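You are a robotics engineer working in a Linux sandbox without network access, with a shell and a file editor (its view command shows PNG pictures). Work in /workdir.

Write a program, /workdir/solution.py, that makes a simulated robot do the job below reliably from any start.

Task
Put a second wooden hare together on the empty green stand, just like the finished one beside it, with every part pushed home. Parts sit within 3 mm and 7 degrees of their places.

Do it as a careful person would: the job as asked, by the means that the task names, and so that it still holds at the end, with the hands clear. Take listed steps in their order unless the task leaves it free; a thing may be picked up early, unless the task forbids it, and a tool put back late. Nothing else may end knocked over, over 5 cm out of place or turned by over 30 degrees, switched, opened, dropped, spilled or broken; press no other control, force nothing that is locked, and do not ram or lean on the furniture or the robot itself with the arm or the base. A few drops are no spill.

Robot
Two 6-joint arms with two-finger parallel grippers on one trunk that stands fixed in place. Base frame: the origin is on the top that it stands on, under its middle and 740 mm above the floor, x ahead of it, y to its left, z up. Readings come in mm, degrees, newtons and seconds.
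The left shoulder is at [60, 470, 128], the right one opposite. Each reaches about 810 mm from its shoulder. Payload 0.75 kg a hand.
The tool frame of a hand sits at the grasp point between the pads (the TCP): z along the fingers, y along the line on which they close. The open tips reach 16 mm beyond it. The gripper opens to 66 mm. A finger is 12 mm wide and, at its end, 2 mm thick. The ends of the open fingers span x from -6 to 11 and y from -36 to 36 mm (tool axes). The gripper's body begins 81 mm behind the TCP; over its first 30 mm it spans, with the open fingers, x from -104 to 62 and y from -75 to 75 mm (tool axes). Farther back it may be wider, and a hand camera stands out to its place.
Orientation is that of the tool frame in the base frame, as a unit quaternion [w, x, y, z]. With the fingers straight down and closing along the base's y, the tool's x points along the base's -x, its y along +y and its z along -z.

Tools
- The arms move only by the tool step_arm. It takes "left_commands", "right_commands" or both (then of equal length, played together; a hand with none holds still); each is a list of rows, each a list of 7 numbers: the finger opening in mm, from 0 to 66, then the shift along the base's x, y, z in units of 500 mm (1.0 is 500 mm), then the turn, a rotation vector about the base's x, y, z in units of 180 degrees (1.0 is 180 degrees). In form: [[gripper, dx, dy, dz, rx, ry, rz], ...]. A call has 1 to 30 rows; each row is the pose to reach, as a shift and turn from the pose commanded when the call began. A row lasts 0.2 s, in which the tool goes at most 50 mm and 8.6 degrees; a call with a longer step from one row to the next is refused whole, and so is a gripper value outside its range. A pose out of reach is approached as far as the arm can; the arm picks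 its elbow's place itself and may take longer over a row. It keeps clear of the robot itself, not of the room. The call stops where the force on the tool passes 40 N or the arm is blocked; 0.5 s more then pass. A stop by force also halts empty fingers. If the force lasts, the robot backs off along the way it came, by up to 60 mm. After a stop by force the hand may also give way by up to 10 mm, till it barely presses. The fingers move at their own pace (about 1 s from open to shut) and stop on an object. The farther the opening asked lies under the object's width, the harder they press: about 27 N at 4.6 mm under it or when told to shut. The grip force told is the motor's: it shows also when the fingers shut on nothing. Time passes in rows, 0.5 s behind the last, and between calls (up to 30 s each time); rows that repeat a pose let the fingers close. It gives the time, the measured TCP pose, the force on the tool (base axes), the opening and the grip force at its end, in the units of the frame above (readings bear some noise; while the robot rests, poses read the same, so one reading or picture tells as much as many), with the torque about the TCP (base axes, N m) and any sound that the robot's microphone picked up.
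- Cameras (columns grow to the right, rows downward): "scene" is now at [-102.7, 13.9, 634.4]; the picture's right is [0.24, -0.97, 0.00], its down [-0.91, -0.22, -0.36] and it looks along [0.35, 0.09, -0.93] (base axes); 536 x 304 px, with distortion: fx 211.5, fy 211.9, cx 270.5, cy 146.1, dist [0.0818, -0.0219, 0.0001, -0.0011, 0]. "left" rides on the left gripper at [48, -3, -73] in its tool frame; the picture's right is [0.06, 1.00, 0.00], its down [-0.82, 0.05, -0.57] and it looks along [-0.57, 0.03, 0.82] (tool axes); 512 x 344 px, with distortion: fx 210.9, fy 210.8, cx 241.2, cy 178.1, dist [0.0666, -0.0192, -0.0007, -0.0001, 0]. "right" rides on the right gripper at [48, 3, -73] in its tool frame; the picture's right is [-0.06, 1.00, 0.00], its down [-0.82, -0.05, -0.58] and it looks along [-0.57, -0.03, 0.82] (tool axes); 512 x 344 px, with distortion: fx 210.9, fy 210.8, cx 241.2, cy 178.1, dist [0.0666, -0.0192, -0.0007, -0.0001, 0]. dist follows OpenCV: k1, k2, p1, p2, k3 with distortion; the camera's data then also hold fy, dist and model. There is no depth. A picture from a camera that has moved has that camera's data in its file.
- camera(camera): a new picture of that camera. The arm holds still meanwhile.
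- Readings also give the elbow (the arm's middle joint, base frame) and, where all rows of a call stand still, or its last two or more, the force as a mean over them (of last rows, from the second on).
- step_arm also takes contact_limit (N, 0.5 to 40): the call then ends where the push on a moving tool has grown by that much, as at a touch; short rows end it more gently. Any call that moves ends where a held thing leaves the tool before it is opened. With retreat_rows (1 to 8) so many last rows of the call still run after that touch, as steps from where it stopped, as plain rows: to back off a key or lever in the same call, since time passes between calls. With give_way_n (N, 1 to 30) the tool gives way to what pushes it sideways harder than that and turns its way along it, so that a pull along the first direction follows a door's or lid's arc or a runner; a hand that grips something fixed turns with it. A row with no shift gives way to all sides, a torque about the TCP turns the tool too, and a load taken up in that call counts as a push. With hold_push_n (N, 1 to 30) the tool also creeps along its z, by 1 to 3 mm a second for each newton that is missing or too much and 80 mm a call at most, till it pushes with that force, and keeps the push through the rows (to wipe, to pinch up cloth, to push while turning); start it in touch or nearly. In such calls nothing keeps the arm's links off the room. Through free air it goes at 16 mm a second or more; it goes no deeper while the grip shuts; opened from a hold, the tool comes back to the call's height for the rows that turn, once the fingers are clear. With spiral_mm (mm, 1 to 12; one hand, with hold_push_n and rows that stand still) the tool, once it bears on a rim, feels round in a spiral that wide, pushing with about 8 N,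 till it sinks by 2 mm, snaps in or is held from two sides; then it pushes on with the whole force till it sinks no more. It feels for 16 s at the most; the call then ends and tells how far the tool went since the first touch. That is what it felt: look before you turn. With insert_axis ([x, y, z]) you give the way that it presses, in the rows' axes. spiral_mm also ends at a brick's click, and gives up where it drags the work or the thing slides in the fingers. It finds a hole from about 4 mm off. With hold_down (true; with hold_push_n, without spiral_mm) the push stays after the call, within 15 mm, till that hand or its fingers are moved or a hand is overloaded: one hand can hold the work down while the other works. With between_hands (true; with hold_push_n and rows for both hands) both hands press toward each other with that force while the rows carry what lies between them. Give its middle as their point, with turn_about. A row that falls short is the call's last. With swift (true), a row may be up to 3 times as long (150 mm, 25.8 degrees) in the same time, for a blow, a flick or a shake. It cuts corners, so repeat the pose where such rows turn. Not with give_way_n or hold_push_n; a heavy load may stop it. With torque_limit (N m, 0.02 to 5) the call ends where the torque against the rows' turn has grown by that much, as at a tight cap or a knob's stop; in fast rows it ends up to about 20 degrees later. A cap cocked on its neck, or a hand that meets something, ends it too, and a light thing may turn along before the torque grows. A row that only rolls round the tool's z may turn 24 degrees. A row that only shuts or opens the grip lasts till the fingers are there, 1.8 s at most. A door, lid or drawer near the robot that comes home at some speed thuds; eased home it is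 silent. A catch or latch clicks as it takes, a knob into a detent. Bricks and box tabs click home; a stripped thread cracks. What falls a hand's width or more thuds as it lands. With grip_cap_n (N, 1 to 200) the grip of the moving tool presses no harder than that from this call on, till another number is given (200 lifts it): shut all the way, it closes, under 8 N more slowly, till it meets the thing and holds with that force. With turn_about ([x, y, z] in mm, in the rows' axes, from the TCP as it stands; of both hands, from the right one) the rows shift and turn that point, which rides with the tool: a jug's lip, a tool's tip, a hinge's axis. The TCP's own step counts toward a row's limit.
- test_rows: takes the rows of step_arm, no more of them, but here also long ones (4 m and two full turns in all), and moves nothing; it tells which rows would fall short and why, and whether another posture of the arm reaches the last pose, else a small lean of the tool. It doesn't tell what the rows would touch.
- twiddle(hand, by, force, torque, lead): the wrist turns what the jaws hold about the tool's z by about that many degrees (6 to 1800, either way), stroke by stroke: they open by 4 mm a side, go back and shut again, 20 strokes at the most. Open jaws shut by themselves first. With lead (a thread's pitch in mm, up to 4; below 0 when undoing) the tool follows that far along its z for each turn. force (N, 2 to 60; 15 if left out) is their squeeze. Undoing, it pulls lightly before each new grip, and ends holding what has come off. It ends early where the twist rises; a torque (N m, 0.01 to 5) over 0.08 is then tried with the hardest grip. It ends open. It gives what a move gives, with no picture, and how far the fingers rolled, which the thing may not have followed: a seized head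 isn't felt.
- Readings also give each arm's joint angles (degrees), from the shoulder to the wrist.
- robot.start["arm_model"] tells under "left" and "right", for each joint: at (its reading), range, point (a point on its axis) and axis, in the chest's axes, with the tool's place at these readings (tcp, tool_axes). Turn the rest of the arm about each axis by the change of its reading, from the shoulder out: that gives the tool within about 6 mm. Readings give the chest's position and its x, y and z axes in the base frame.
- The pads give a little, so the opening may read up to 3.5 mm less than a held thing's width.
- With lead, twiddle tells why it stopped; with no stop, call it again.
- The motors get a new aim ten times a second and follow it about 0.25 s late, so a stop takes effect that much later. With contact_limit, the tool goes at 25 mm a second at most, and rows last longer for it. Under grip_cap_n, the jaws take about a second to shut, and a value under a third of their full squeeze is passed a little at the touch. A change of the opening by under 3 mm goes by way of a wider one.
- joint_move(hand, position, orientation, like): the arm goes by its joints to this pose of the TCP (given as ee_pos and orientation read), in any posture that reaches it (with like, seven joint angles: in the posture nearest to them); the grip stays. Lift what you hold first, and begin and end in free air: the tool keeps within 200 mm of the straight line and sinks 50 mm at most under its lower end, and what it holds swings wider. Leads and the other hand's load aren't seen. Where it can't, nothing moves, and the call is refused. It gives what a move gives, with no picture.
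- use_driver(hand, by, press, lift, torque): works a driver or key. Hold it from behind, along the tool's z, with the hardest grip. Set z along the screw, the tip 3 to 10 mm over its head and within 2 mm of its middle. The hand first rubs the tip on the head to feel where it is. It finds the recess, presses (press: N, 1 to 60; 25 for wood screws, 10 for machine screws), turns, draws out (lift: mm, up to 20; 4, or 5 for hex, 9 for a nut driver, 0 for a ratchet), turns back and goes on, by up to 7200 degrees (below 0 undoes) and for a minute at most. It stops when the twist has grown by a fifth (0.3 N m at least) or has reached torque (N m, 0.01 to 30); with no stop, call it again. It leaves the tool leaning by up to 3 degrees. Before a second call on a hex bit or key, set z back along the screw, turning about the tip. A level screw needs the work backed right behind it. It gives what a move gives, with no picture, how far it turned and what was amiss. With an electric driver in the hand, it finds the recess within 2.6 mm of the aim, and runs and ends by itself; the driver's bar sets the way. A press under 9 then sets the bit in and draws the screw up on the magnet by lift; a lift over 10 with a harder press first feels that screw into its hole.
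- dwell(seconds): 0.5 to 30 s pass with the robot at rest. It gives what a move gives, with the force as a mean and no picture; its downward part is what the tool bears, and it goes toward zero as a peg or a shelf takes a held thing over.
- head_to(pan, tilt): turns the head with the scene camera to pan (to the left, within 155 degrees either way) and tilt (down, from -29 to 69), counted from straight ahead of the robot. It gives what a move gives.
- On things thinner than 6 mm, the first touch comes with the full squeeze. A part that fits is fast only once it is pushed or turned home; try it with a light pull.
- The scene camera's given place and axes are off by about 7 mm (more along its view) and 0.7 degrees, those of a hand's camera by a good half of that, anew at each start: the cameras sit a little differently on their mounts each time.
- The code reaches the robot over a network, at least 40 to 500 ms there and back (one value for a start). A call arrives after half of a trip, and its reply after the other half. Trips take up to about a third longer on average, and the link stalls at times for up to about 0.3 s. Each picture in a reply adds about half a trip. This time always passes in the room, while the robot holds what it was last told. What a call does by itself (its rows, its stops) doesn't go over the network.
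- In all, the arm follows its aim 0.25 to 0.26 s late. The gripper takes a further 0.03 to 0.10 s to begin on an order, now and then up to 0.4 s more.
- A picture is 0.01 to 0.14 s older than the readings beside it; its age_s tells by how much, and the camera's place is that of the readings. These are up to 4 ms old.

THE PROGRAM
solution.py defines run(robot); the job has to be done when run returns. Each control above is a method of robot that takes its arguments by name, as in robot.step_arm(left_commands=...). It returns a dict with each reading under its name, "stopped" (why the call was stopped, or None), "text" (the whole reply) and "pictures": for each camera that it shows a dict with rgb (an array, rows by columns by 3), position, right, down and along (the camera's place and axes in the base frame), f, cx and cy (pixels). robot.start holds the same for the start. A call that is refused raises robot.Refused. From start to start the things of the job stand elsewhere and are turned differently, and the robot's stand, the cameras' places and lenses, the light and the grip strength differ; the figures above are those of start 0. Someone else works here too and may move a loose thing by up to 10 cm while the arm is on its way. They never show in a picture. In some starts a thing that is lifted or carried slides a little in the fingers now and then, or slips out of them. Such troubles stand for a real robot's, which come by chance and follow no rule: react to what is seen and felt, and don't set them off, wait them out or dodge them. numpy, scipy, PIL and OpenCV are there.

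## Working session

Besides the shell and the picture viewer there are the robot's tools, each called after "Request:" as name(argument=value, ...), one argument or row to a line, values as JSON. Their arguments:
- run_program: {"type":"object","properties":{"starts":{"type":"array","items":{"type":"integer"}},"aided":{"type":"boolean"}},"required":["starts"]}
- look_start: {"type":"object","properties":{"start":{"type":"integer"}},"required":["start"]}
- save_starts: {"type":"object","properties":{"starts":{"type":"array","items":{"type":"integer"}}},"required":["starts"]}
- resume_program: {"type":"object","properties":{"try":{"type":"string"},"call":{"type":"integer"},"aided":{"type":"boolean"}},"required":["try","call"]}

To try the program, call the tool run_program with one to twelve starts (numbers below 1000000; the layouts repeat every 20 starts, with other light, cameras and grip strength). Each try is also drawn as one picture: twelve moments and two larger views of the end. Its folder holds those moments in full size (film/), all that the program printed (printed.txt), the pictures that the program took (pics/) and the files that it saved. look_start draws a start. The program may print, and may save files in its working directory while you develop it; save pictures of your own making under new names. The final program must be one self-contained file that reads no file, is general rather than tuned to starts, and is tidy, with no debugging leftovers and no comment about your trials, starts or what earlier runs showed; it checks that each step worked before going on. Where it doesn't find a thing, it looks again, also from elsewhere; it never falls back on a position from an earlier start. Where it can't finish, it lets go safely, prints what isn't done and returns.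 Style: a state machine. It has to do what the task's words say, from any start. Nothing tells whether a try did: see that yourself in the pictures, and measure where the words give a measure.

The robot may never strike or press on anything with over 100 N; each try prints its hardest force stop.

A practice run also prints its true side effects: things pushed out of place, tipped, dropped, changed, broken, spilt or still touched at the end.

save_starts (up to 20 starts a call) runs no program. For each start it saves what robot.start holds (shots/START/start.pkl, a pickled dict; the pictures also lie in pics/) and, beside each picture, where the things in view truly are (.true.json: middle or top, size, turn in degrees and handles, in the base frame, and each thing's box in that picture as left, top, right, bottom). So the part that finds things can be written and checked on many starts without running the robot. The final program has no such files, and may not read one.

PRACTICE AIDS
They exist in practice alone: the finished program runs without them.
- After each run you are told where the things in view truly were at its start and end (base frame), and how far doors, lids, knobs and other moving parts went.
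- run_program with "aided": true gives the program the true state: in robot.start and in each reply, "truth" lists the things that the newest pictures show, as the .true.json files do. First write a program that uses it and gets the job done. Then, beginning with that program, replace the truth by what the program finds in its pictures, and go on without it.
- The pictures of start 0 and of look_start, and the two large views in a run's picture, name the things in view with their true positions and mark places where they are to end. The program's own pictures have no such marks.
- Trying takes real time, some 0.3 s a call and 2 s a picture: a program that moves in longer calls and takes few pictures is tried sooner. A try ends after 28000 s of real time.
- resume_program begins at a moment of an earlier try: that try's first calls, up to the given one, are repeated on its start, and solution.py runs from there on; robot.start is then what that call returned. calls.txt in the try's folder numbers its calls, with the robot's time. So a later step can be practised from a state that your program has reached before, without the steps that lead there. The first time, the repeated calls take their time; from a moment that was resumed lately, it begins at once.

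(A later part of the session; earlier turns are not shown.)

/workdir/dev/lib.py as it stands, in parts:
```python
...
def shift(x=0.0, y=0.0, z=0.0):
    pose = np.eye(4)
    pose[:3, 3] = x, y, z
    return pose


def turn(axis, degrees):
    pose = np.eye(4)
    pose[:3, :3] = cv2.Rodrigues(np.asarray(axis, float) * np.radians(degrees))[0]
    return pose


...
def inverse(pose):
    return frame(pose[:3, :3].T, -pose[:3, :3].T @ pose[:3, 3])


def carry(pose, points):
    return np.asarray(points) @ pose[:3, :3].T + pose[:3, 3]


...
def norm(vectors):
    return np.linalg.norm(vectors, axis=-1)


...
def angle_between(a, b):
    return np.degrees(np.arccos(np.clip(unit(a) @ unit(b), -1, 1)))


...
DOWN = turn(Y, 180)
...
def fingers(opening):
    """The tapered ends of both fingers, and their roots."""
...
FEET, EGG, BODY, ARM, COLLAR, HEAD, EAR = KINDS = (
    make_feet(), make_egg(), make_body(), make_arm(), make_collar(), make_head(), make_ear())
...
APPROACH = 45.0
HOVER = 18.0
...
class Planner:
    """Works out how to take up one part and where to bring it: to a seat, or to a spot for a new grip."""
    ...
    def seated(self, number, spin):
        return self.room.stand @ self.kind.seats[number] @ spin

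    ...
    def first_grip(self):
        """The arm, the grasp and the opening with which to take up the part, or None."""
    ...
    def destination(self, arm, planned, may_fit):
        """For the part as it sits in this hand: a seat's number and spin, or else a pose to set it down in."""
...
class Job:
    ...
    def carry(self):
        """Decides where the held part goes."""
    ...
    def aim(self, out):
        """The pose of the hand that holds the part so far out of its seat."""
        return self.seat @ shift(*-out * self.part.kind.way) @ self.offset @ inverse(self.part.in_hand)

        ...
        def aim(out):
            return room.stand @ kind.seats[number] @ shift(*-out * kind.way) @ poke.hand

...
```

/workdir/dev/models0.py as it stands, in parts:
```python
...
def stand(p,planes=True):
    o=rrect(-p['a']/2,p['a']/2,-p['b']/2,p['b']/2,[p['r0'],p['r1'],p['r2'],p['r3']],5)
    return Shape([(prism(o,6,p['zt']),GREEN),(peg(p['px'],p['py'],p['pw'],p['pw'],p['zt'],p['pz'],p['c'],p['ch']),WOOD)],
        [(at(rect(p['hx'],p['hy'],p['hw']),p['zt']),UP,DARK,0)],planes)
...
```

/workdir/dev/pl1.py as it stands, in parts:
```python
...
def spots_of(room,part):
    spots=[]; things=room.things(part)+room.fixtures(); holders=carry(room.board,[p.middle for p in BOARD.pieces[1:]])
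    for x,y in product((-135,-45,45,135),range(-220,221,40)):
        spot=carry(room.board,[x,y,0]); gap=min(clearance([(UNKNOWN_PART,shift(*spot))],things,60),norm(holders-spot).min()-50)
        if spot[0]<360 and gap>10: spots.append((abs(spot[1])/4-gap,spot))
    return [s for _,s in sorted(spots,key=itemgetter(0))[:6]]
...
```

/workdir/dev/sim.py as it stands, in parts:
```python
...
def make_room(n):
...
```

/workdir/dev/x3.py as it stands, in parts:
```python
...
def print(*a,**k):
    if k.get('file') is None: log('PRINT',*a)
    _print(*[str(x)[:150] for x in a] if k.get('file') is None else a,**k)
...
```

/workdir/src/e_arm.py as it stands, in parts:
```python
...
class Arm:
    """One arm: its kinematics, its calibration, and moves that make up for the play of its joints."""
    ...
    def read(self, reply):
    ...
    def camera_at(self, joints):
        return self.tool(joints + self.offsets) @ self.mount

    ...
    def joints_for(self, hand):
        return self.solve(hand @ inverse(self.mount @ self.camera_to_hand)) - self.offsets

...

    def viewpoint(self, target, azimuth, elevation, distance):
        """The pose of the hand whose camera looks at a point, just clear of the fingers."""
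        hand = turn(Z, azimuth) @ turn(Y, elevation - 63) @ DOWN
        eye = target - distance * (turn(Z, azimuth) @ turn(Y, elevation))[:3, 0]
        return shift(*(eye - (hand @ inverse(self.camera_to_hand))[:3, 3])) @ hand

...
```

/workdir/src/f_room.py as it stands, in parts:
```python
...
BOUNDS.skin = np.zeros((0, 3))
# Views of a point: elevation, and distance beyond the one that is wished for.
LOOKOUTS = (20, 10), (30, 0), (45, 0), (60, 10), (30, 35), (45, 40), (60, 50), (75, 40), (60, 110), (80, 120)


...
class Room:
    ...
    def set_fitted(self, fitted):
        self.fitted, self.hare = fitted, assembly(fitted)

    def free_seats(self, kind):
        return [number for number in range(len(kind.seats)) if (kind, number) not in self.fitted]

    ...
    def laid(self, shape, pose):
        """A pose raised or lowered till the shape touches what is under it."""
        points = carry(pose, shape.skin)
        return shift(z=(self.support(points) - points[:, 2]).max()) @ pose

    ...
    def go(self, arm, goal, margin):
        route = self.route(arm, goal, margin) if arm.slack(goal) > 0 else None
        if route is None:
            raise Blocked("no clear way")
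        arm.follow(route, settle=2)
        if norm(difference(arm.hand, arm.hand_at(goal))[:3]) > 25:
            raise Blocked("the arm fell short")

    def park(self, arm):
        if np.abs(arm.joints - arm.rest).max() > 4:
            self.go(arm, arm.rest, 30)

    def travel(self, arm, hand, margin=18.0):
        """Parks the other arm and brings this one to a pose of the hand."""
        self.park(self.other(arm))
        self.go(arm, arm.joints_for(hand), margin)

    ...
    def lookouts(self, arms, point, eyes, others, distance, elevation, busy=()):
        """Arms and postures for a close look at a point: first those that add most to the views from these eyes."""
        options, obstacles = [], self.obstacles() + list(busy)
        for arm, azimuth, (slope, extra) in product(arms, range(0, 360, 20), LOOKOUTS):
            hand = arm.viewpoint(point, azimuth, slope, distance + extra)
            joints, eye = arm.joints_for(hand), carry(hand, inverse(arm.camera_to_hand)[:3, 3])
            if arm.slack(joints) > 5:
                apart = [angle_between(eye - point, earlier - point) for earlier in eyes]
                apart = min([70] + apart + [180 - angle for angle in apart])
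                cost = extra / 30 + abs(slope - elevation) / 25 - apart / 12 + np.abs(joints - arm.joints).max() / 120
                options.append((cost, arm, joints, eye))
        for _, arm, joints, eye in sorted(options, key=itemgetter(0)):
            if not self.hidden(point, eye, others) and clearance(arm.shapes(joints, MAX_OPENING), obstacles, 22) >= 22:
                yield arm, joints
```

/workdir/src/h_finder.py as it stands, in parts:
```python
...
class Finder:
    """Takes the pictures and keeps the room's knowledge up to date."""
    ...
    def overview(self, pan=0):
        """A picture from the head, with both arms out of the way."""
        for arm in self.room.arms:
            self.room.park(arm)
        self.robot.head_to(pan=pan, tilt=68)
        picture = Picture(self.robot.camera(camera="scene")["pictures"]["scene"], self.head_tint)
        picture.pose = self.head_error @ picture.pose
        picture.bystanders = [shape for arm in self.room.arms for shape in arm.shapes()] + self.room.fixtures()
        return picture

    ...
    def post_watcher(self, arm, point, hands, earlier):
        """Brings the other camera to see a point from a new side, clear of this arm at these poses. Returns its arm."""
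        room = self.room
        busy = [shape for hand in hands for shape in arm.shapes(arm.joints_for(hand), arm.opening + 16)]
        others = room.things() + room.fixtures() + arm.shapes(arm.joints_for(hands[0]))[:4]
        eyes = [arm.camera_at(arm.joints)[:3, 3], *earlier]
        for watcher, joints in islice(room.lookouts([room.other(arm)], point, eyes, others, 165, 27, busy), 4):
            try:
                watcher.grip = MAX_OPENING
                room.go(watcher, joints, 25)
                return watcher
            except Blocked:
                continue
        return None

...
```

```bash
cd /workdir; python - <<'E'
def sub(f,a,b,n=1):
    s=open(f).read(); assert s.count(a)>=1,(f,a); open(f,'w').write(s.replace(a,b,n))
f='src/e_arm.py'
sub(f,'''    def viewpoint(self, target, azimuth, elevation, distance):
        """The pose of the hand whose camera looks at a point, just clear of the fingers."""
        hand = turn(Z, azimuth) @ turn(Y, elevation - 63) @ DOWN''','''    def viewpoint(self, target, azimuth, elevation, distance, squint=27):
        """The pose of the hand whose camera sees a point so many degrees off the fingers' direction."""
        hand = turn(Z, azimuth) @ turn(Y, elevation + squint - 90) @ DOWN''')
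f='src/f_room.py'
sub(f,'''# Views of a point: elevation, and distance beyond the one that is wished for.
LOOKOUTS = (20, 10), (30, 0), (45, 0), (60, 10), (30, 35), (45, 40), (60, 50), (75, 40), (60, 110), (80, 120)
''','''# Views of a point: elevation, distance beyond the one that is wished for, and squint.
LOOKOUTS = [(30, 0, 27), (45, 0, 27), (60, 10, 27), (30, 35, 27), (45, 40, 27), (60, 50, 27), (75, 40, 27), (60, 110, 27),
            (80, 120, 27), *product((20, 32), (20, 50, 80, 120), (12,)), (45, 80, 12), (45, 120, 12)]
''')
sub(f,'for arm, azimuth, (slope, extra) in product(arms, range(0, 360, 20), LOOKOUTS):','for arm, azimuth, (slope, extra, squint) in product(arms, range(0, 360, 20), LOOKOUTS):')
sub(f,'distance + extra)','distance + extra, squint)')
sub(f,'obstacles, 22) >= 22:','obstacles, 18) >= 18:')
f='src/h_finder.py'
sub(f,'''        for arm in self.room.arms:
            self.room.park(arm)
''','''        self.room.park_both()
''')
sub(f,'room.go(watcher, joints, 25)','room.go(watcher, joints, 20)')
sub('src/f_room.py','''    def travel(self''','''    def park_both(self):
        """Parks the arms, the higher hand first."""
        for arm in sorted(self.arms, key=lambda arm: -arm.hand[2, 3]):
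            self.park(arm)

    def travel(self''')
E
cd dev; python build.py hooks.py x3.py; cat > pl2.py <<'E'
from sim import *
import sys
exec(open('pl1.py').read().split('for n in map')[0].split('import sys')[1])
class R:
    Refused=Exception
for n in map(int,sys.argv[1:]):
    room=make_room(n); print('== layout',n,room.stand[:2,3]); finder=Finder(None,room)
    def follow(self,path,*a,**k): self.joints=path[-1]
    Arm.follow=follow
    for p in room.loose: p.pose=p.pose if p.kind is EAR else room.laid(p.kind.shape,p.pose)
    for kind in KINDS:
      for _ in kind.seats:
        part=sorted((p for p in room.loose if p.kind is kind),key=lambda p:p.pose[2,2])[0]
        for a in room.arms: a.joints=a.rest; a.opening=a.grip=66
        for rep in range(4):
            pl=Planner(room,part,spots_of(room,part),[]); g=pl.first_grip()
            if not g: target=None; break
            arm,grasp,opening=g; part.in_hand=inverse(grasp.hand); part.width=grasp.width
            target,pose=pl.destination(arm,grasp,True)
            if target or pose is None: break
            part.pose=pose; part.in_hand=None
        if target:
            seat=pl.seated(*target); aim=lambda out: seat@shift(*-out*kind.way)@grasp.hand
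            arm.load=part; arm.opening=grasp.width; arm.grip=0; arm.joints=arm.joints_for(aim(kind.travel+HOVER)); pt=carry(seat,kind.joint-(kind.travel+5)*kind.way); t=time.time()
            w=finder.post_watcher(arm,pt,[aim(kind.travel+5),aim(0),aim(0)@shift(z=-APPROACH),arm.hand],[])
            arm.joints=arm.joints_for(aim(kind.travel+5)); o=arm.camera_at(arm.joints)[:3,3]-pt; e=w and w.camera_at(w.joints)[:3,3]-pt
            line=f'{kind.name:6s} {arm.side[0]} own {np.round(o)} '+(f'watch {np.round(e)} d {norm(e):.0f} apart {angle_between(e,o):.0f}' if w else 'NONE')+f' {time.time()-t:.1f}s'
            arm.load=None; arm.joints=arm.joints_for(aim(0)@shift(z=-APPROACH)); arm.opening=arm.grip=min(66,grasp.width+16)
        room.loose.remove(part); room.set_fitted(room.fitted+[(kind,target[0] if target else room.free_seats(kind)[0])])
        try: room.park_both()
        except Blocked: line+=' NO PARK '+str([a.side for a in room.arms if np.abs(a.joints-a.rest).max()>4])
        print(line,flush=True)
E
export OMP_NUM_THREADS=1; python pl2.py 7 14 > /tmp/a.txt 2>&1 & python pl2.py 15 19 > /tmp/b.txt 2>&1; wait; cat /tmp/a.txt /tmp/b.txt
```

```text
== layout 7 [240.  20.]
feet   r own [-42.   2.  91.] watch [101. 175.  74.] d 215 apart 83 1.6s
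egg    l own [68. 42. 74.] watch [  30. -171.   63.] d 185 apart 91 2.2s
body   r own [-64.   2. 103.] watch [163.  59.  63.] d 185 apart 100 1.0s
arm    l own [ -2. 102.  48.] watch [-159. -134.  130.] d 245 apart 105 1.4s
arm    r own [ -2. -84.  68.] watch [190.  69.  74.] d 215 apart 93 1.5s
collar r own [-44.   2.  91.] watch [101. 175.  74.] d 215 apart 83 1.0s
head   r own [-64.   2.  85.] watch [163.  59.  63.] d 185 apart 104 0.9s
ear    l own [ -2.  64. 106.] watch [ -30. -171.   63.] d 185 apart 101 2.0s
ear    l own [ -2.  45. 120.] watch [ -35. -199.   74.] d 215 apart 90 1.8s
== layout 14 [190. -30.]
feet   r own [-43.   3.  91.] watch [101. 175.  74.] d 215 apart 82 1.1s
egg    l own [17. 78. 74.] watch [  27. -155.   98.] d 185 apart 102 4.4s
body   r own [ 45.  -3. 117.] watch [163.  59.  63.] d 185 apart 51 3.7s
arm    r own [  -3. -101.   48.] watch [163.  59.  63.] d 185 apart 100 0.9s
arm    r own [-3. -2. 91.] watch [216.  79.  84.] d 245 apart 72 1.7s
collar r own [-45.   3.  91.] watch [ 35. 199.  74.] d 215 apart 75 1.1s
head   r own [-64.   3.  85.] watch [163.  59.  63.] d 185 apart 105 0.8s
ear    l own [ -3.  64. 106.] watch [  30. -171.   63.] d 185 apart 101 2.9s
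ear    r own [ -3. -79.  87.] watch [ 27. 155.  98.] d 185 apart 100 1.0s
== layout 15 [240.  70.]
feet   l own [-43.  -3.  91.] watch [ 101. -175.   74.] d 215 apart 83 1.0s
egg    l own [68. 42. 74.] watch [ -78. -136.   98.] d 185 apart 101 2.6s
body   r own [-64.   2. 103.] watch [133. 112.  63.] d 185 apart 94 0.9s
arm    r own [  -2. -101.   48.] watch [-163.   59.   63.] d 185 apart 97 1.5s NO PARK ['left', 'right']
arm    l own [ -3. 102.  48.] watch [-159. -134.  130.] d 245 apart 105 1.0s
collar r own [ 19.  -2. 101.] watch [133. 112.  63.] d 185 apart 63 1.1s
head   l own [65.  3. 85.] watch [-101. -175.   74.] d 215 apart 92 2.1s
ear    l own [ -3.  65. 106.] watch [  30. -171.   63.] d 185 apart 101 4.0s
ear    l own [ -3.  45. 120.] watch [  35. -199.   74.] d 215 apart 91 3.0s
== layout 19 [190.  70.]
feet   r own [-43.   3.  91.] watch [101. 175.  74.] d 215 apart 82 1.5s
egg    l own [-67. -43.  74.] watch [ 133. -112.   63.] d 185 apart 89 0.6s
body   r own [-64.   3. 103.] watch [133. 112.  63.] d 185 apart 94 1.0s
arm    r own [  -3. -102.   48.] watch [163.  59.  63.] d 185 apart 100 1.2s
arm    l own [ 4. -2. 91.] watch [ 159. -134.  130.] d 245 apart 56 1.0s
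collar l own [44. -8. 91.] watch [  35. -199.   74.] d 215 apart 63 1.1s
head   r own [-80.   3.  66.] watch [147.  54.  98.] d 185 apart 105 0.7s
ear    l own [ -4.  64. 106.] watch [  30. -171.   63.] d 185 apart 101 1.6s
ear    l own [ -4.  45. 120.] watch [  35. -199.   74.] d 215 apart 90 1.7s
```

```bash
cd /workdir; ls dev dev/src; wc -l dev/src/*
```

```text
dev:
an10.py
an11.py
an3.pkl
an3.py
an3b.py
an4.py
an5.py
an6.pkl
an6.py
an7.py
an8.py
an9.py
ba1.pkl
ba1.py
ba2.py
base.py
build.py
det1.py
e1.py
e2.py
e3.py
e4.py
e5.py
e6.py
e7.py
eg1.py
eg2.py
fake.py
fit_finger.py
fit_hare.py
fit_parts.py
fit_stand.py
hooks.py
id1.pkl
id1.py
jm1.py
jm2.py
jm3.py
lg.sh
lib.py
models0.py
mont.py
ov.py
paint.npy
par0.pkl
par1.pkl
pl1.py
pl2.py
plot.py
pt1.py
pt2.py
sf.py
sf_all.py
sf_board.py
sf_body.py
sf_hare.py
show.py
show2.py
sim.py
sl1.py
src_016
t1.py
t2.py
t3.py
t4.py
t5.py
t6.py
trk.py
vis0.py
wall1.py
x1.py
x2.py
x3.py
x4.pyls: cannot access 'dev/src': No such file or directory
wc: 'dev/src/*': No such file or directory
```

```bash
cd /workdir/dev/src; cat a_geometry.py b_shapes.py c_parts.py
```

```text
bash: cd: /workdir/dev/src: No such file or directory
cat: a_geometry.py: No such file or directory
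cat: b_shapes.py: No such file or directory
cat: c_parts.py: No such file or directory
```

```bash
cd /workdir; ls; wc -l src/*; cat dev/build.py; cat src/a_geometry.py src/b_shapes.py src/c_parts.py
```

```text
dev
pics
runs
shots
solution.py
src
start0
v
    85 src/a_geometry.py
   139 src/b_shapes.py
   214 src/c_parts.py
   326 src/d_vision.py
   273 src/e_arm.py
   157 src/f_room.py
   144 src/g_planner.py
   360 src/h_finder.py
   357 src/i_job.py
  2055 total
import glob,sys
src=''.join(open(f).read().rstrip()+'\n\n\n' for f in sorted(glob.glob('/workdir/src/[a-z]_*.py')))
open('/workdir/dev/lib.py','w').write(src.rstrip()+'\n')
if len(sys.argv)>1:
    extra=''.join(open('/workdir/dev/'+f).read()+'\n\n' for f in sys.argv[1:] if f!='final')
    open('/workdir/solution.py','w').write((src+extra).rstrip()+'\n')
"""Puts the second wooden hare together on the empty green stand.

Lengths are in mm, angles in degrees, and poses are 4 x 4 matrices in the base frame.
"""
import copy
from collections import Counter, namedtuple
from dataclasses import dataclass
from functools import cached_property, lru_cache
from itertools import islice, product
from operator import itemgetter

import cv2
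import numpy as np
from scipy.interpolate import CubicSpline
from scipy.linalg import block_diag
from scipy.ndimage import gaussian_filter, gaussian_filter1d, maximum_filter, uniform_filter1d
from scipy.optimize import least_squares
from scipy.spatial import ConvexHull
from scipy.spatial.transform import Rotation
from scipy.special import softmax

# ---------------------------------------------------------------- geometry

X, Y, Z = np.eye(3)


def shift(x=0.0, y=0.0, z=0.0):
    pose = np.eye(4)
    pose[:3, 3] = x, y, z
    return pose


def turn(axis, degrees):
    pose = np.eye(4)
    pose[:3, :3] = cv2.Rodrigues(np.asarray(axis, float) * np.radians(degrees))[0]
    return pose


def frame(rotation, origin):
    pose = shift(*origin)
    pose[:3, :3] = rotation
    return pose


def inverse(pose):
    return frame(pose[:3, :3].T, -pose[:3, :3].T @ pose[:3, 3])


def carry(pose, points):
    return np.asarray(points) @ pose[:3, :3].T + pose[:3, 3]


def rotation_vector(matrix):
    return Rotation.from_matrix(matrix[:3, :3]).as_rotvec(degrees=True)


def nudge(pose, step, pivot=(0, 0, 0)):
    """The pose shifted by step[:3] and turned by step[3:] about a point of its own."""
    rotation = turn(step[3:], 1)[:3, :3] @ pose[:3, :3]
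    return frame(rotation, carry(pose, pivot) + step[:3] - rotation @ pivot)


def difference(pose, other, pivot=(0, 0, 0)):
    """The step that nudges other into pose."""
    return np.r_[carry(pose, pivot) - carry(other, pivot), rotation_vector(pose @ inverse(other))]


def norm(vectors):
    return np.linalg.norm(vectors, axis=-1)


def unit(vectors):
    return vectors / np.maximum(norm(vectors), 1e-9)[..., None]


def angle_between(a, b):
    return np.degrees(np.arccos(np.clip(unit(a) @ unit(b), -1, 1)))


def heading(pose):
    return np.degrees(np.arctan2(pose[1, 0], pose[0, 0]))


def levelled(pose):
    return shift(*pose[:2, 3]) @ turn(Z, heading(pose))
# ---------------------------------------------------------------- shapes

GREEN, RED, BROWN, WOOD, WHITE, BLUE, DARK, PINK, BLACK, GREY, OAK = range(11)
Piece = namedtuple("Piece", "corners paint planes middle radius")
Mark = namedtuple("Mark", "corners paint normals piece")


class Shape:
    """A rigid thing: convex pieces, and marks (holes and patches of paint) drawn on them."""

    def __init__(self, pieces, marks=()):
        loops = [np.asarray(item[0], float) for item in (*pieces, *marks)]
        self.points = np.vstack(loops)
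        ends = np.cumsum([0] + [len(loop) for loop in loops])
        spans = [np.arange(a, b) for a, b in zip(ends, ends[1:])]
        self.pieces = []
        for span, (_, paint) in zip(spans, pieces):
            points = self.points[span]
            planes = np.unique(ConvexHull(points).equations.round(4), axis=0)
            middle = (points.min(0) + points.max(0)) / 2
            self.pieces.append(Piece(span, paint, planes, middle, norm(points - middle).max()))
        self.marks = [Mark(span, paint, np.broadcast_to(normals, (len(span), 3)), piece)
                      for span, (_, paint, normals, piece) in zip(spans[len(pieces):], marks)]
        self.low, self.high = self.points.min(0), self.points.max(0)
        self.middle = (self.low + self.high) / 2
        self.radius = norm(self.points - self.middle).max()

    @cached_property
    def skin(self):
        """Points about 4 mm apart along the edges of the pieces."""
        points = []
        for piece in self.pieces:
            corners = self.points[piece.corners]
            points.append(corners)
            sides = np.unique(np.sort(ConvexHull(corners).simplices[:, [0, 1, 1, 2, 2, 0]].reshape(-1, 2)), axis=0)
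            points += [np.linspace(a, b, int(norm(b - a) / 4) + 2) for a, b in corners[sides] if norm(b - a) > 6]
        points = np.vstack(points)
        return points[np.unique((points / 3).round(), axis=0, return_index=True)[1]]

    def distance(self, points, horizon):
        """How near the points come (negative inside), if that is under horizon."""
        points = points[np.maximum(self.low - points, points - self.high).max(1) < horizon]
        for piece in self.pieces:
            near = points[norm(points - piece.middle) < piece.radius + max(horizon, 0)]
            if len(near):
                horizon = min(horizon, (near @ piece.planes[:, :3].T + piece.planes[:, 3]).max(1).min())
        return horizon


def joined(things):
    """One shape out of several, each at its pose."""
    pieces, marks = [], []
    for shape, pose in things:
        points = carry(pose, shape.points)
        marks += [(points[m.corners], m.paint, m.normals @ pose[:3, :3].T, m.piece + len(pieces)) for m in shape.marks]
        pieces += [(points[piece.corners], piece.paint) for piece in shape.pieces]
    return Shape(pieces, marks)


def resting(shape, up):
    """The pose of a shape that lies with this side up and its middle over the origin."""
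    pose = frame(Rotation.align_vectors([Z], [up])[0].as_matrix(), (0, 0, 0))
    return shift(*-carry(pose, shape.middle)) @ pose


def clearance(movers, obstacles, horizon=20.0):
    """The least gap between two lists of placed shapes, if that is under horizon."""
    for shape, pose in movers:
        for other, place in obstacles:
            between = inverse(place) @ pose
            middle = carry(between, shape.middle)
            if norm(middle - middle.clip(other.low, other.high)) < shape.radius + max(horizon, 0):
                horizon = other.distance(carry(between, shape.skin), horizon)
                horizon = shape.distance(carry(inverse(between), other.skin), horizon)
    return horizon


def rectangle(x, y, length, width=None):
    half = np.array([length, length if width is None else width]) / 2
    return np.array([[1, 1], [-1, 1], [-1, -1], [1, -1]]) * half + [x, y]


def rounded(x0, x1, y0, y1, radii, steps=5):
    arcs = []
    corners = [(x1, y1, 1, 1), (x0, y1, -1, 1), (x0, y0, -1, -1), (x1, y0, 1, -1)]
    for quarter, ((x, y, sx, sy), r) in enumerate(zip(corners, radii)):
        a = (quarter + np.linspace(0, 1, steps + 1)) * np.pi / 2
        arcs.append(np.c_[x - sx * r + r * np.cos(a), y - sy * r + r * np.sin(a)])
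    return np.vstack(arcs)


def circle(radius, steps=32):
    a = np.arange(steps) * 2 * np.pi / steps
    return np.c_[np.cos(a), np.sin(a)] * radius


def level(outline, z):
    return np.c_[outline, np.full(len(outline), z)]


def prism(outline, z0, z1):
    return np.vstack([level(outline, z0), level(outline, z1)])


def slab(outline, z0, z1, bevel=0.7):
    """A prism with bevelled rims."""
    tangents = unit(np.roll(outline, -1, 0) - np.roll(outline, 1, 0))
    normals = tangents[:, ::-1] * [1, -1]
    face = outline - bevel * normals * np.sign(np.sum(normals * (outline - outline.mean(0)), 1))[:, None]
    return np.vstack([prism(face, z0, z1), prism(outline, z0 + bevel, z1 - bevel)])


def box(x0, x1, y0, y1, z0, z1):
    return prism(np.array([[x0, y0], [x1, y0], [x1, y1], [x0, y1]]), z0, z1)


def peg(length, width, root, tip, x=0.0, y=0.0):
    """A square peg with a chamfered tip."""
    shoulder = tip - 1.5 * np.sign(tip - root)
    return np.vstack([prism(rectangle(x, y, length, width), root, shoulder),
                      level(rectangle(x, y, length - 2, width - 2), tip)])


def turned(heights, radii, steps=32):
    return np.vstack([level(circle(r, steps), z) for z, r in zip(heights, radii)])


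def barrel(heights, radii, rings=13, steps=32):
    """A turned piece with a smooth profile through these radii."""
    share = -np.cos(np.linspace(0.35, np.pi - 0.35, rings))
    z = np.interp(share, share[[0, -1]], [heights[0], heights[-1]])
    return turned(z, np.sqrt(CubicSpline(heights, np.square(radii))(z)), steps)


def ball(middle, radius, steps=12):
    a = np.linspace(0.2, np.pi - 0.2, steps // 2 + 1)
    return turned(np.cos(a), np.sin(a), steps) * radius + middle


# ---------------------------------------------------------------- the robot's own shapes
# The hand frame has the tool's axes, and its origin midway between the fingertips.

DOWN = turn(Y, 180)
WRIST = Shape([(piece, BLACK) for piece in (
    box(-33, 20, -76, 76, -118, -94), box(20, 58, -24, 24, -128, -80),
    box(-107, -33, -32, 32, -158, -108), box(-50, 35, -40, 40, -250, -118))])
FOREARM_SHAPE = Shape([(prism(circle(48, 8), -20, 330)[:, [2, 0, 1]], BLACK)])
TRUNK = Shape([(piece, BLACK) for piece in (
    prism(circle(48, 16), 0, 46), prism(circle(34, 12), 46, 108),
    np.vstack([level(circle(24, 8), 108), level(circle(24, 8) - [130, 0], 600)]))])
ARM_BASE = Shape([(prism(circle(115, 12), 0, 30), BLACK), (prism(circle(70, 12), 30, 190), BLACK)])


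@lru_cache(256)
def fingers(opening):
    """The tapered ends of both fingers, and their roots."""
    def section(side, z, x0, x1, inner, outer):
        return [[x, side * (opening / 2 + y), z] for x in (x0, x1) for y in (inner, outer)]

    ends, roots = [], []
    for side in (1, -1):
        waist = section(side, -45, -21.2, 14, 4.2, 21.3)
        ends.append((section(side, 0, -5, 5, 0, 1.7) + waist, BLACK))
        roots.append((waist + section(side, -58, -33, 25, 5, 31) + section(side, -95, -33, 25, 6, 32), BLACK))
    return Shape(ends), Shape(roots)


def hand_shapes(hand, opening):
    return [(shape, hand) for shape in (*fingers(round(opening, 1)), WRIST)]


# ---------------------------------------------------------------- the things of the job
# A part's frame has x to the hare's front, y to its left and z up, as the part sits in the hare.

BOARD_TOP, STAND_TOP = 6.0, 22.0
RACK_SLOTS = shift(-45, 108, 19), shift(-45, 160, 19)


@dataclass(eq=False)
class Grasp:
    hand: np.ndarray
    width: float
    cost: float


@dataclass(eq=False)
class Kind:
    name: str
    shape: Shape
    seats: list                     # its places in the stand's frame
    travel: float                   # how far it slides on or in
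    grasps: list
    rests: list                     # sides that may face up, each with the cost of setting it down so
    joint: tuple = (0, 0, 0)        # the point that enters first
    way: tuple = (0, 0, -1)         # the direction in which it goes home
    turns: int = 1                  # how many turns about z fill a seat alike

    def __post_init__(self):
        self.paint, self.way = self.shape.pieces[0].paint, np.array(self.way, float)
        self.grasps = [grasp for grasp in self.grasps
                       if clearance(hand_shapes(grasp.hand, grasp.width + 3), [(self.shape, np.eye(4))], 1) > 0.8]


def hole(x, y, z, length, width=None, facing=Z):
    return level(rectangle(x, y, length, width), z), DARK, facing, 0


def grasps(centre, across, width, depth, best_lean, leans, cost=0.0):
    """Grasps that close along a line and come from above, leaning about that line.

    The fingertips reach depth beyond the centre. A negative lean lowers the hand's camera.
    """
    result = []
    for closing in (across, -across):
        upright = frame(np.c_[np.cross(Z, closing), closing, -Z], centre)
        result += [Grasp(upright @ turn(Y, lean) @ shift(z=depth), width, cost + ((lean - best_lean) / 30) ** 2)
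                   for lean in leans]
    return result


def spins(count):
    return [turn(Z, 360 * k / count) for k in range(count)]


def rolled(angles):
    """The rests of a round thing that lies on its side."""
    return [(turn(Z, angle)[:3, 0], np.inf) for angle in angles]


def make_stand():
    plate = prism(rounded(-48, 48, -60, 60, (30, 30, 24, 24)), BOARD_TOP, STAND_TOP)
    return Shape([(plate, GREEN), (peg(12, 12, STAND_TOP, 47, x=-10), WOOD)], [hole(20, 39.1, STAND_TOP, 8.5)])


def make_board():
    rack = rectangle(-45, 134, 26, 84)
    holders = (45, 168, 26, 32, 8.5, 8.5), (45, 112.5, 30, 24, 17.6, 9.5), (-6, -266.5, 30, 24, 17.6, 9.5)
    blocks = [(prism(outline, BOARD_TOP, 19), WOOD) for outline in (rack, *(rectangle(*h[:4]) for h in holders))]
    slots = [(level(rectangle(*h[:2], *h[4:]), 19), DARK, Z, k) for k, h in enumerate(holders, 2)]
    return Shape([(box(-95, 95, -330, 330, 0, BOARD_TOP), GREY), *blocks], slots)


def make_feet():
    toe = rounded(13.5, 46, 3, 21, (8.4, 0.5, 0.5, 8.4), 4)
    outlines = [rounded(-15, 13.5, -21, 21, (0.5, 6.6, 6.6, 0.5), 4), toe, toe * [1, -1]]
    shape = Shape([(slab(part, 0, 9, 0.5), WHITE) for part in outlines], [hole(0, 0, 9, 12), hole(0, 0, 0, 12, facing=-Z)])
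    holds = [grasp for x, cost in ((2, 0), (12, 0.7), (24, 2), (34, 3))
             for z, extra in ((1.8, 0), (3.5, 0.7), (5, 2))
             for grasp in grasps((x, 0, z), Y, 42, 0, 0, range(-45, 46, 15), cost + extra)]
    return Kind("feet", shape, [shift(-10, 0, 22)], 25, holds, [(Z, 0)])


def make_body():
    trunk = barrel((0, 6, 16, 28, 40, 50, 58, 64), (16.9, 22.75, 26.5, 27.2, 25.75, 22.75, 18, 11.7), 15, 40)
    trunk[:, 1] = trunk[:, 1].clip(-22, 22)
    y, z = (circle(1, 20) * [10.7, 12.2] + [0, 27.6]).T
    belly = np.c_[np.sqrt((27.1 - 0.0075 * (z - 25.5) ** 2) ** 2 - y ** 2), y, z]
    sides = [(level(rectangle(0, 42, 8), 22 * side)[:, [0, 2, 1]], DARK, side * Y, 0) for side in (1, -1)]
    shape = Shape([(trunk, BROWN), (peg(10, 10, 64, 84), WOOD), (ball((-28, 0, 16), 8.05, 20), WHITE)],
                  [hole(0, 0, 0, 12, facing=-Z), (belly, WHITE, unit(belly * [1, 1, 0]), 0), *sides])
    holds = grasps((0, 0, 36), Y, 44, 8, -15, range(-60, 61, 15))
    for angle in range(-30, 31, 15):
        holds += grasps((0, 0, 33), turn(Z, angle)[:3, 0], 54, 5, 0, range(-60, 61, 15), 4)
    rests = [(Z, 0), (Y, 1), (-Y, 1)] + rolled((0, 45, 135, 180, 225, 315))
    return Kind("body", shape, [shift(-10, 0, 31)], 16, holds, rests)


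def make_collar():
    wing = np.array([[x, y, side * z] for x in (13.5, 20.9) for y, z in ((0, 1.2), (13, 3.75)) for side in (1, -1)])
    shape = Shape([(piece, RED) for piece in (slab(circle(15), -4, 4, 1), wing, wing * [1, -1, 1], ball((19.8, 0, 0), 3))],
                  [hole(0, 0, 4, 10), hole(0, 0, -4, 10, facing=-Z)])
    holds = [grasp for angle in (0, -15, 15) for z, extra in ((-2.3, 0), (-1, 0.7), (0.5, 2))
             for grasp in grasps((0, 0, z), turn(Z, angle)[:3, 1], 30, 0, 0, range(-45, 46, 15), extra + abs(angle) / 8)]
    holds += [grasp for z, extra in ((-2.3, 3), (-1, 4)) for grasp in grasps((3, 0, z), X, 36, 0, 0, range(-45, 46, 15), extra)]
    return Kind("collar", shape, [shift(-10, 0, 99)], 20, holds, [(Z, 0)], (0, 0, -4))


def make_head():
    pieces = [(barrel(np.linspace(0, 34, 5), (14.5, 21.35, 22.8, 21.55, 15.95), 11, 40), BROWN),
              (ball((22.3, 0, 15), 2.9), PINK)]
    for side in (1, -1):
        pieces += [(ball((20.9, 3.8 * side, 10.7), np.array([2.8, 5.3, 3.7])), WHITE),
                   (ball((20.1, 8.7 * side, 22), np.array([1.85, 1.85, 2.4])), DARK)]
    shape = Shape(pieces, [hole(0, 0, 0, 10, facing=-Z), hole(0, 9.5, 34, 6, 8), hole(0, -9.5, 34, 6, 8)])
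    holds = [grasp for angle in range(-45, 46, 15)
             for grasp in grasps((0, 0, 18), turn(Z, angle)[:3, 1], 46, 8, -15, range(-60, 61, 15), abs(angle) / 45)]
    holds += grasps((0, 0, 17), Y, 46, 6, 0, (-135, -120, 120, 135))
    rests = [(Z, 0), (-Z, 1), (X, 6)] + rolled(range(60, 360, 60))
    return Kind("head", shape, [shift(-10, 0, 103)], 12, holds, rests)


def make_ear():
    def leaf(profile):
        return np.array(profile + [(-y, z) for y, z in profile[::-1]])

    blade = leaf([(5.8, 0), (7.95, 25), (7.5, 32), (2.7, 50.1), (0.7, 52)])
    inside = leaf([(2.1, 7.7), (4.5, 27.2), (3.8, 33), (0.9, 44.6)])
    shape = Shape([(slab(blade, -2.95, 2.95, 0.6)[:, [2, 0, 1]], BROWN), (peg(5.8, 8, 0, -11), WOOD)],
                  [(level(inside, 3)[:, [2, 0, 1]], PINK, X, 0)])
    holds = grasps((0, 0, 28), X, 6, 8, -15, range(-60, 61, 15)) + grasps((0, 0, 28), Y, 16, 8, -15, range(-60, 61, 15), 1)
    for x in (-2, 2):
        holds += grasps((x, 0, 28), Y, 16, 0, 0, (-60, -45, -30, 30, 45, 60), 3)
    return Kind("ear", shape, [shift(-10, -9.5, 137), shift(-10, 9.5, 137)], 11, holds, [(X, 0), (-X, 0)], (0, 0, -11))


def make_arm():
    plate = rounded(-8.55, 8.55, -30.8, 9, (8, 8, 4.6, 4.6), 4)
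    plate[:, 0] *= np.interp(plate[:, 1], (-26, 1), (0.925, 1))
    shape = Shape([(slab(plate, 0, 8.8, 0.6)[:, [0, 2, 1]], BROWN), (peg(8, 8, 0, -12)[:, [0, 2, 1]], WOOD)])
    holds = grasps((0, 4.4, -25), Y, 9, 2, 0, (-60, -50, -45, -40, 40, 45, 50, 60), 4)
    for y, side in ((6, 1), (4, -1)):
        for grasp in grasps((0, y, -7), X, 17, 0, 0, range(-75, 76, 15)):
            outward = np.degrees(np.arcsin(-grasp.hand[1, 2]))
            if (outward + 1) * side > 0:
                holds.append(Grasp(grasp.hand, grasp.width, min(((outward - 30) / 30) ** 2, 3) + (grasp.hand[1, 0] < 0)))
    seats = [shift(-10, 22, 73), shift(-10, -22, 73) @ turn(Z, 180)]
    rests = [(Z, 2), (X, 0), (-X, 0), (-Y, 0), (Y + 0.45 * Z, 0)]
    return Kind("arm", shape, seats, 12, holds, rests, (0, -12, 0), (0, -1, 0))


def make_egg():
    profile = CubicSpline((0, 3.3, 8.4, 15, 21.7, 28.4, 33.4), np.square((5.9, 9.7, 12, 12.95, 11.85, 8.6, 2)))
    bands = (0, 1.5, 4, 7, 10.7), (10.7, 13.1), (13.1, 16, 19), (19, 21.2), (21.2, 24, 26.5, 28.8, 30.8, 32.2, 33.1, 33.4)
    pieces = [(turned(band, np.sqrt(profile(band)), 28), (BLUE, WHITE)[k % 2]) for k, band in enumerate(bands)]
    shape = Shape(pieces + [(peg(8, 8, 0, -10), WOOD)])
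    holds = [grasp for angle in range(0, 180, 15)
             for grasp in grasps((0, 0, 15), turn(Z, angle)[:3, 1], 26, 7, -30, range(-60, 61, 15))]
    return Kind("egg", shape, [shift(20, 39, 21.7)], 10, holds, [(Z, 2)] + rolled((0, 30, 60)), (0, 0, -10), turns=4)


STAND, BOARD = make_stand(), make_board()
FEET, EGG, BODY, ARM, COLLAR, HEAD, EAR = KINDS = (
    make_feet(), make_egg(), make_body(), make_arm(), make_collar(), make_head(), make_ear())
NEEDS = {BODY: FEET, ARM: BODY, COLLAR: BODY, HEAD: COLLAR, EAR: HEAD}
HOSTS = {ARM: BODY, COLLAR: BODY, HEAD: BODY, EAR: HEAD}
EGG_SHELL, EGG_PEG = (Shape([(EGG.shape.points[piece.corners], piece.paint) for piece in pieces])
                      for pieces in (EGG.shape.pieces[:-1], EGG.shape.pieces[-1:]))
UNKNOWN_PART = Shape([(prism(circle(32, 12), 0, 90), BROWN)])


def assembly(fitted):
    """The stand with these seats filled: pairs of a kind and the number of its seat."""
    return joined([(STAND, np.eye(4))] + [(kind.shape, kind.seats[number]) for kind, number in fitted])


FINISHED_HARE = assembly([(kind, number) for kind in KINDS for number in range(len(kind.seats))])


def pokes():
    """Poses of the shut hand, in an arm's frame, in which the fingertips touch the arm's outer face."""
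    hands = [shift(z=-5) @ turn(Z, swing) @ turn(X, -lean) @ DOWN @ spin
             for swing in (-30, 0, 30) for lean in (45, 60) for spin in spins(4)]
    return [Grasp(shift(y=ARM.shape.high[1] - carry(hand, fingers(0)[0].points)[:, 1].min()) @ hand, 0, 0) for hand in hands]
```

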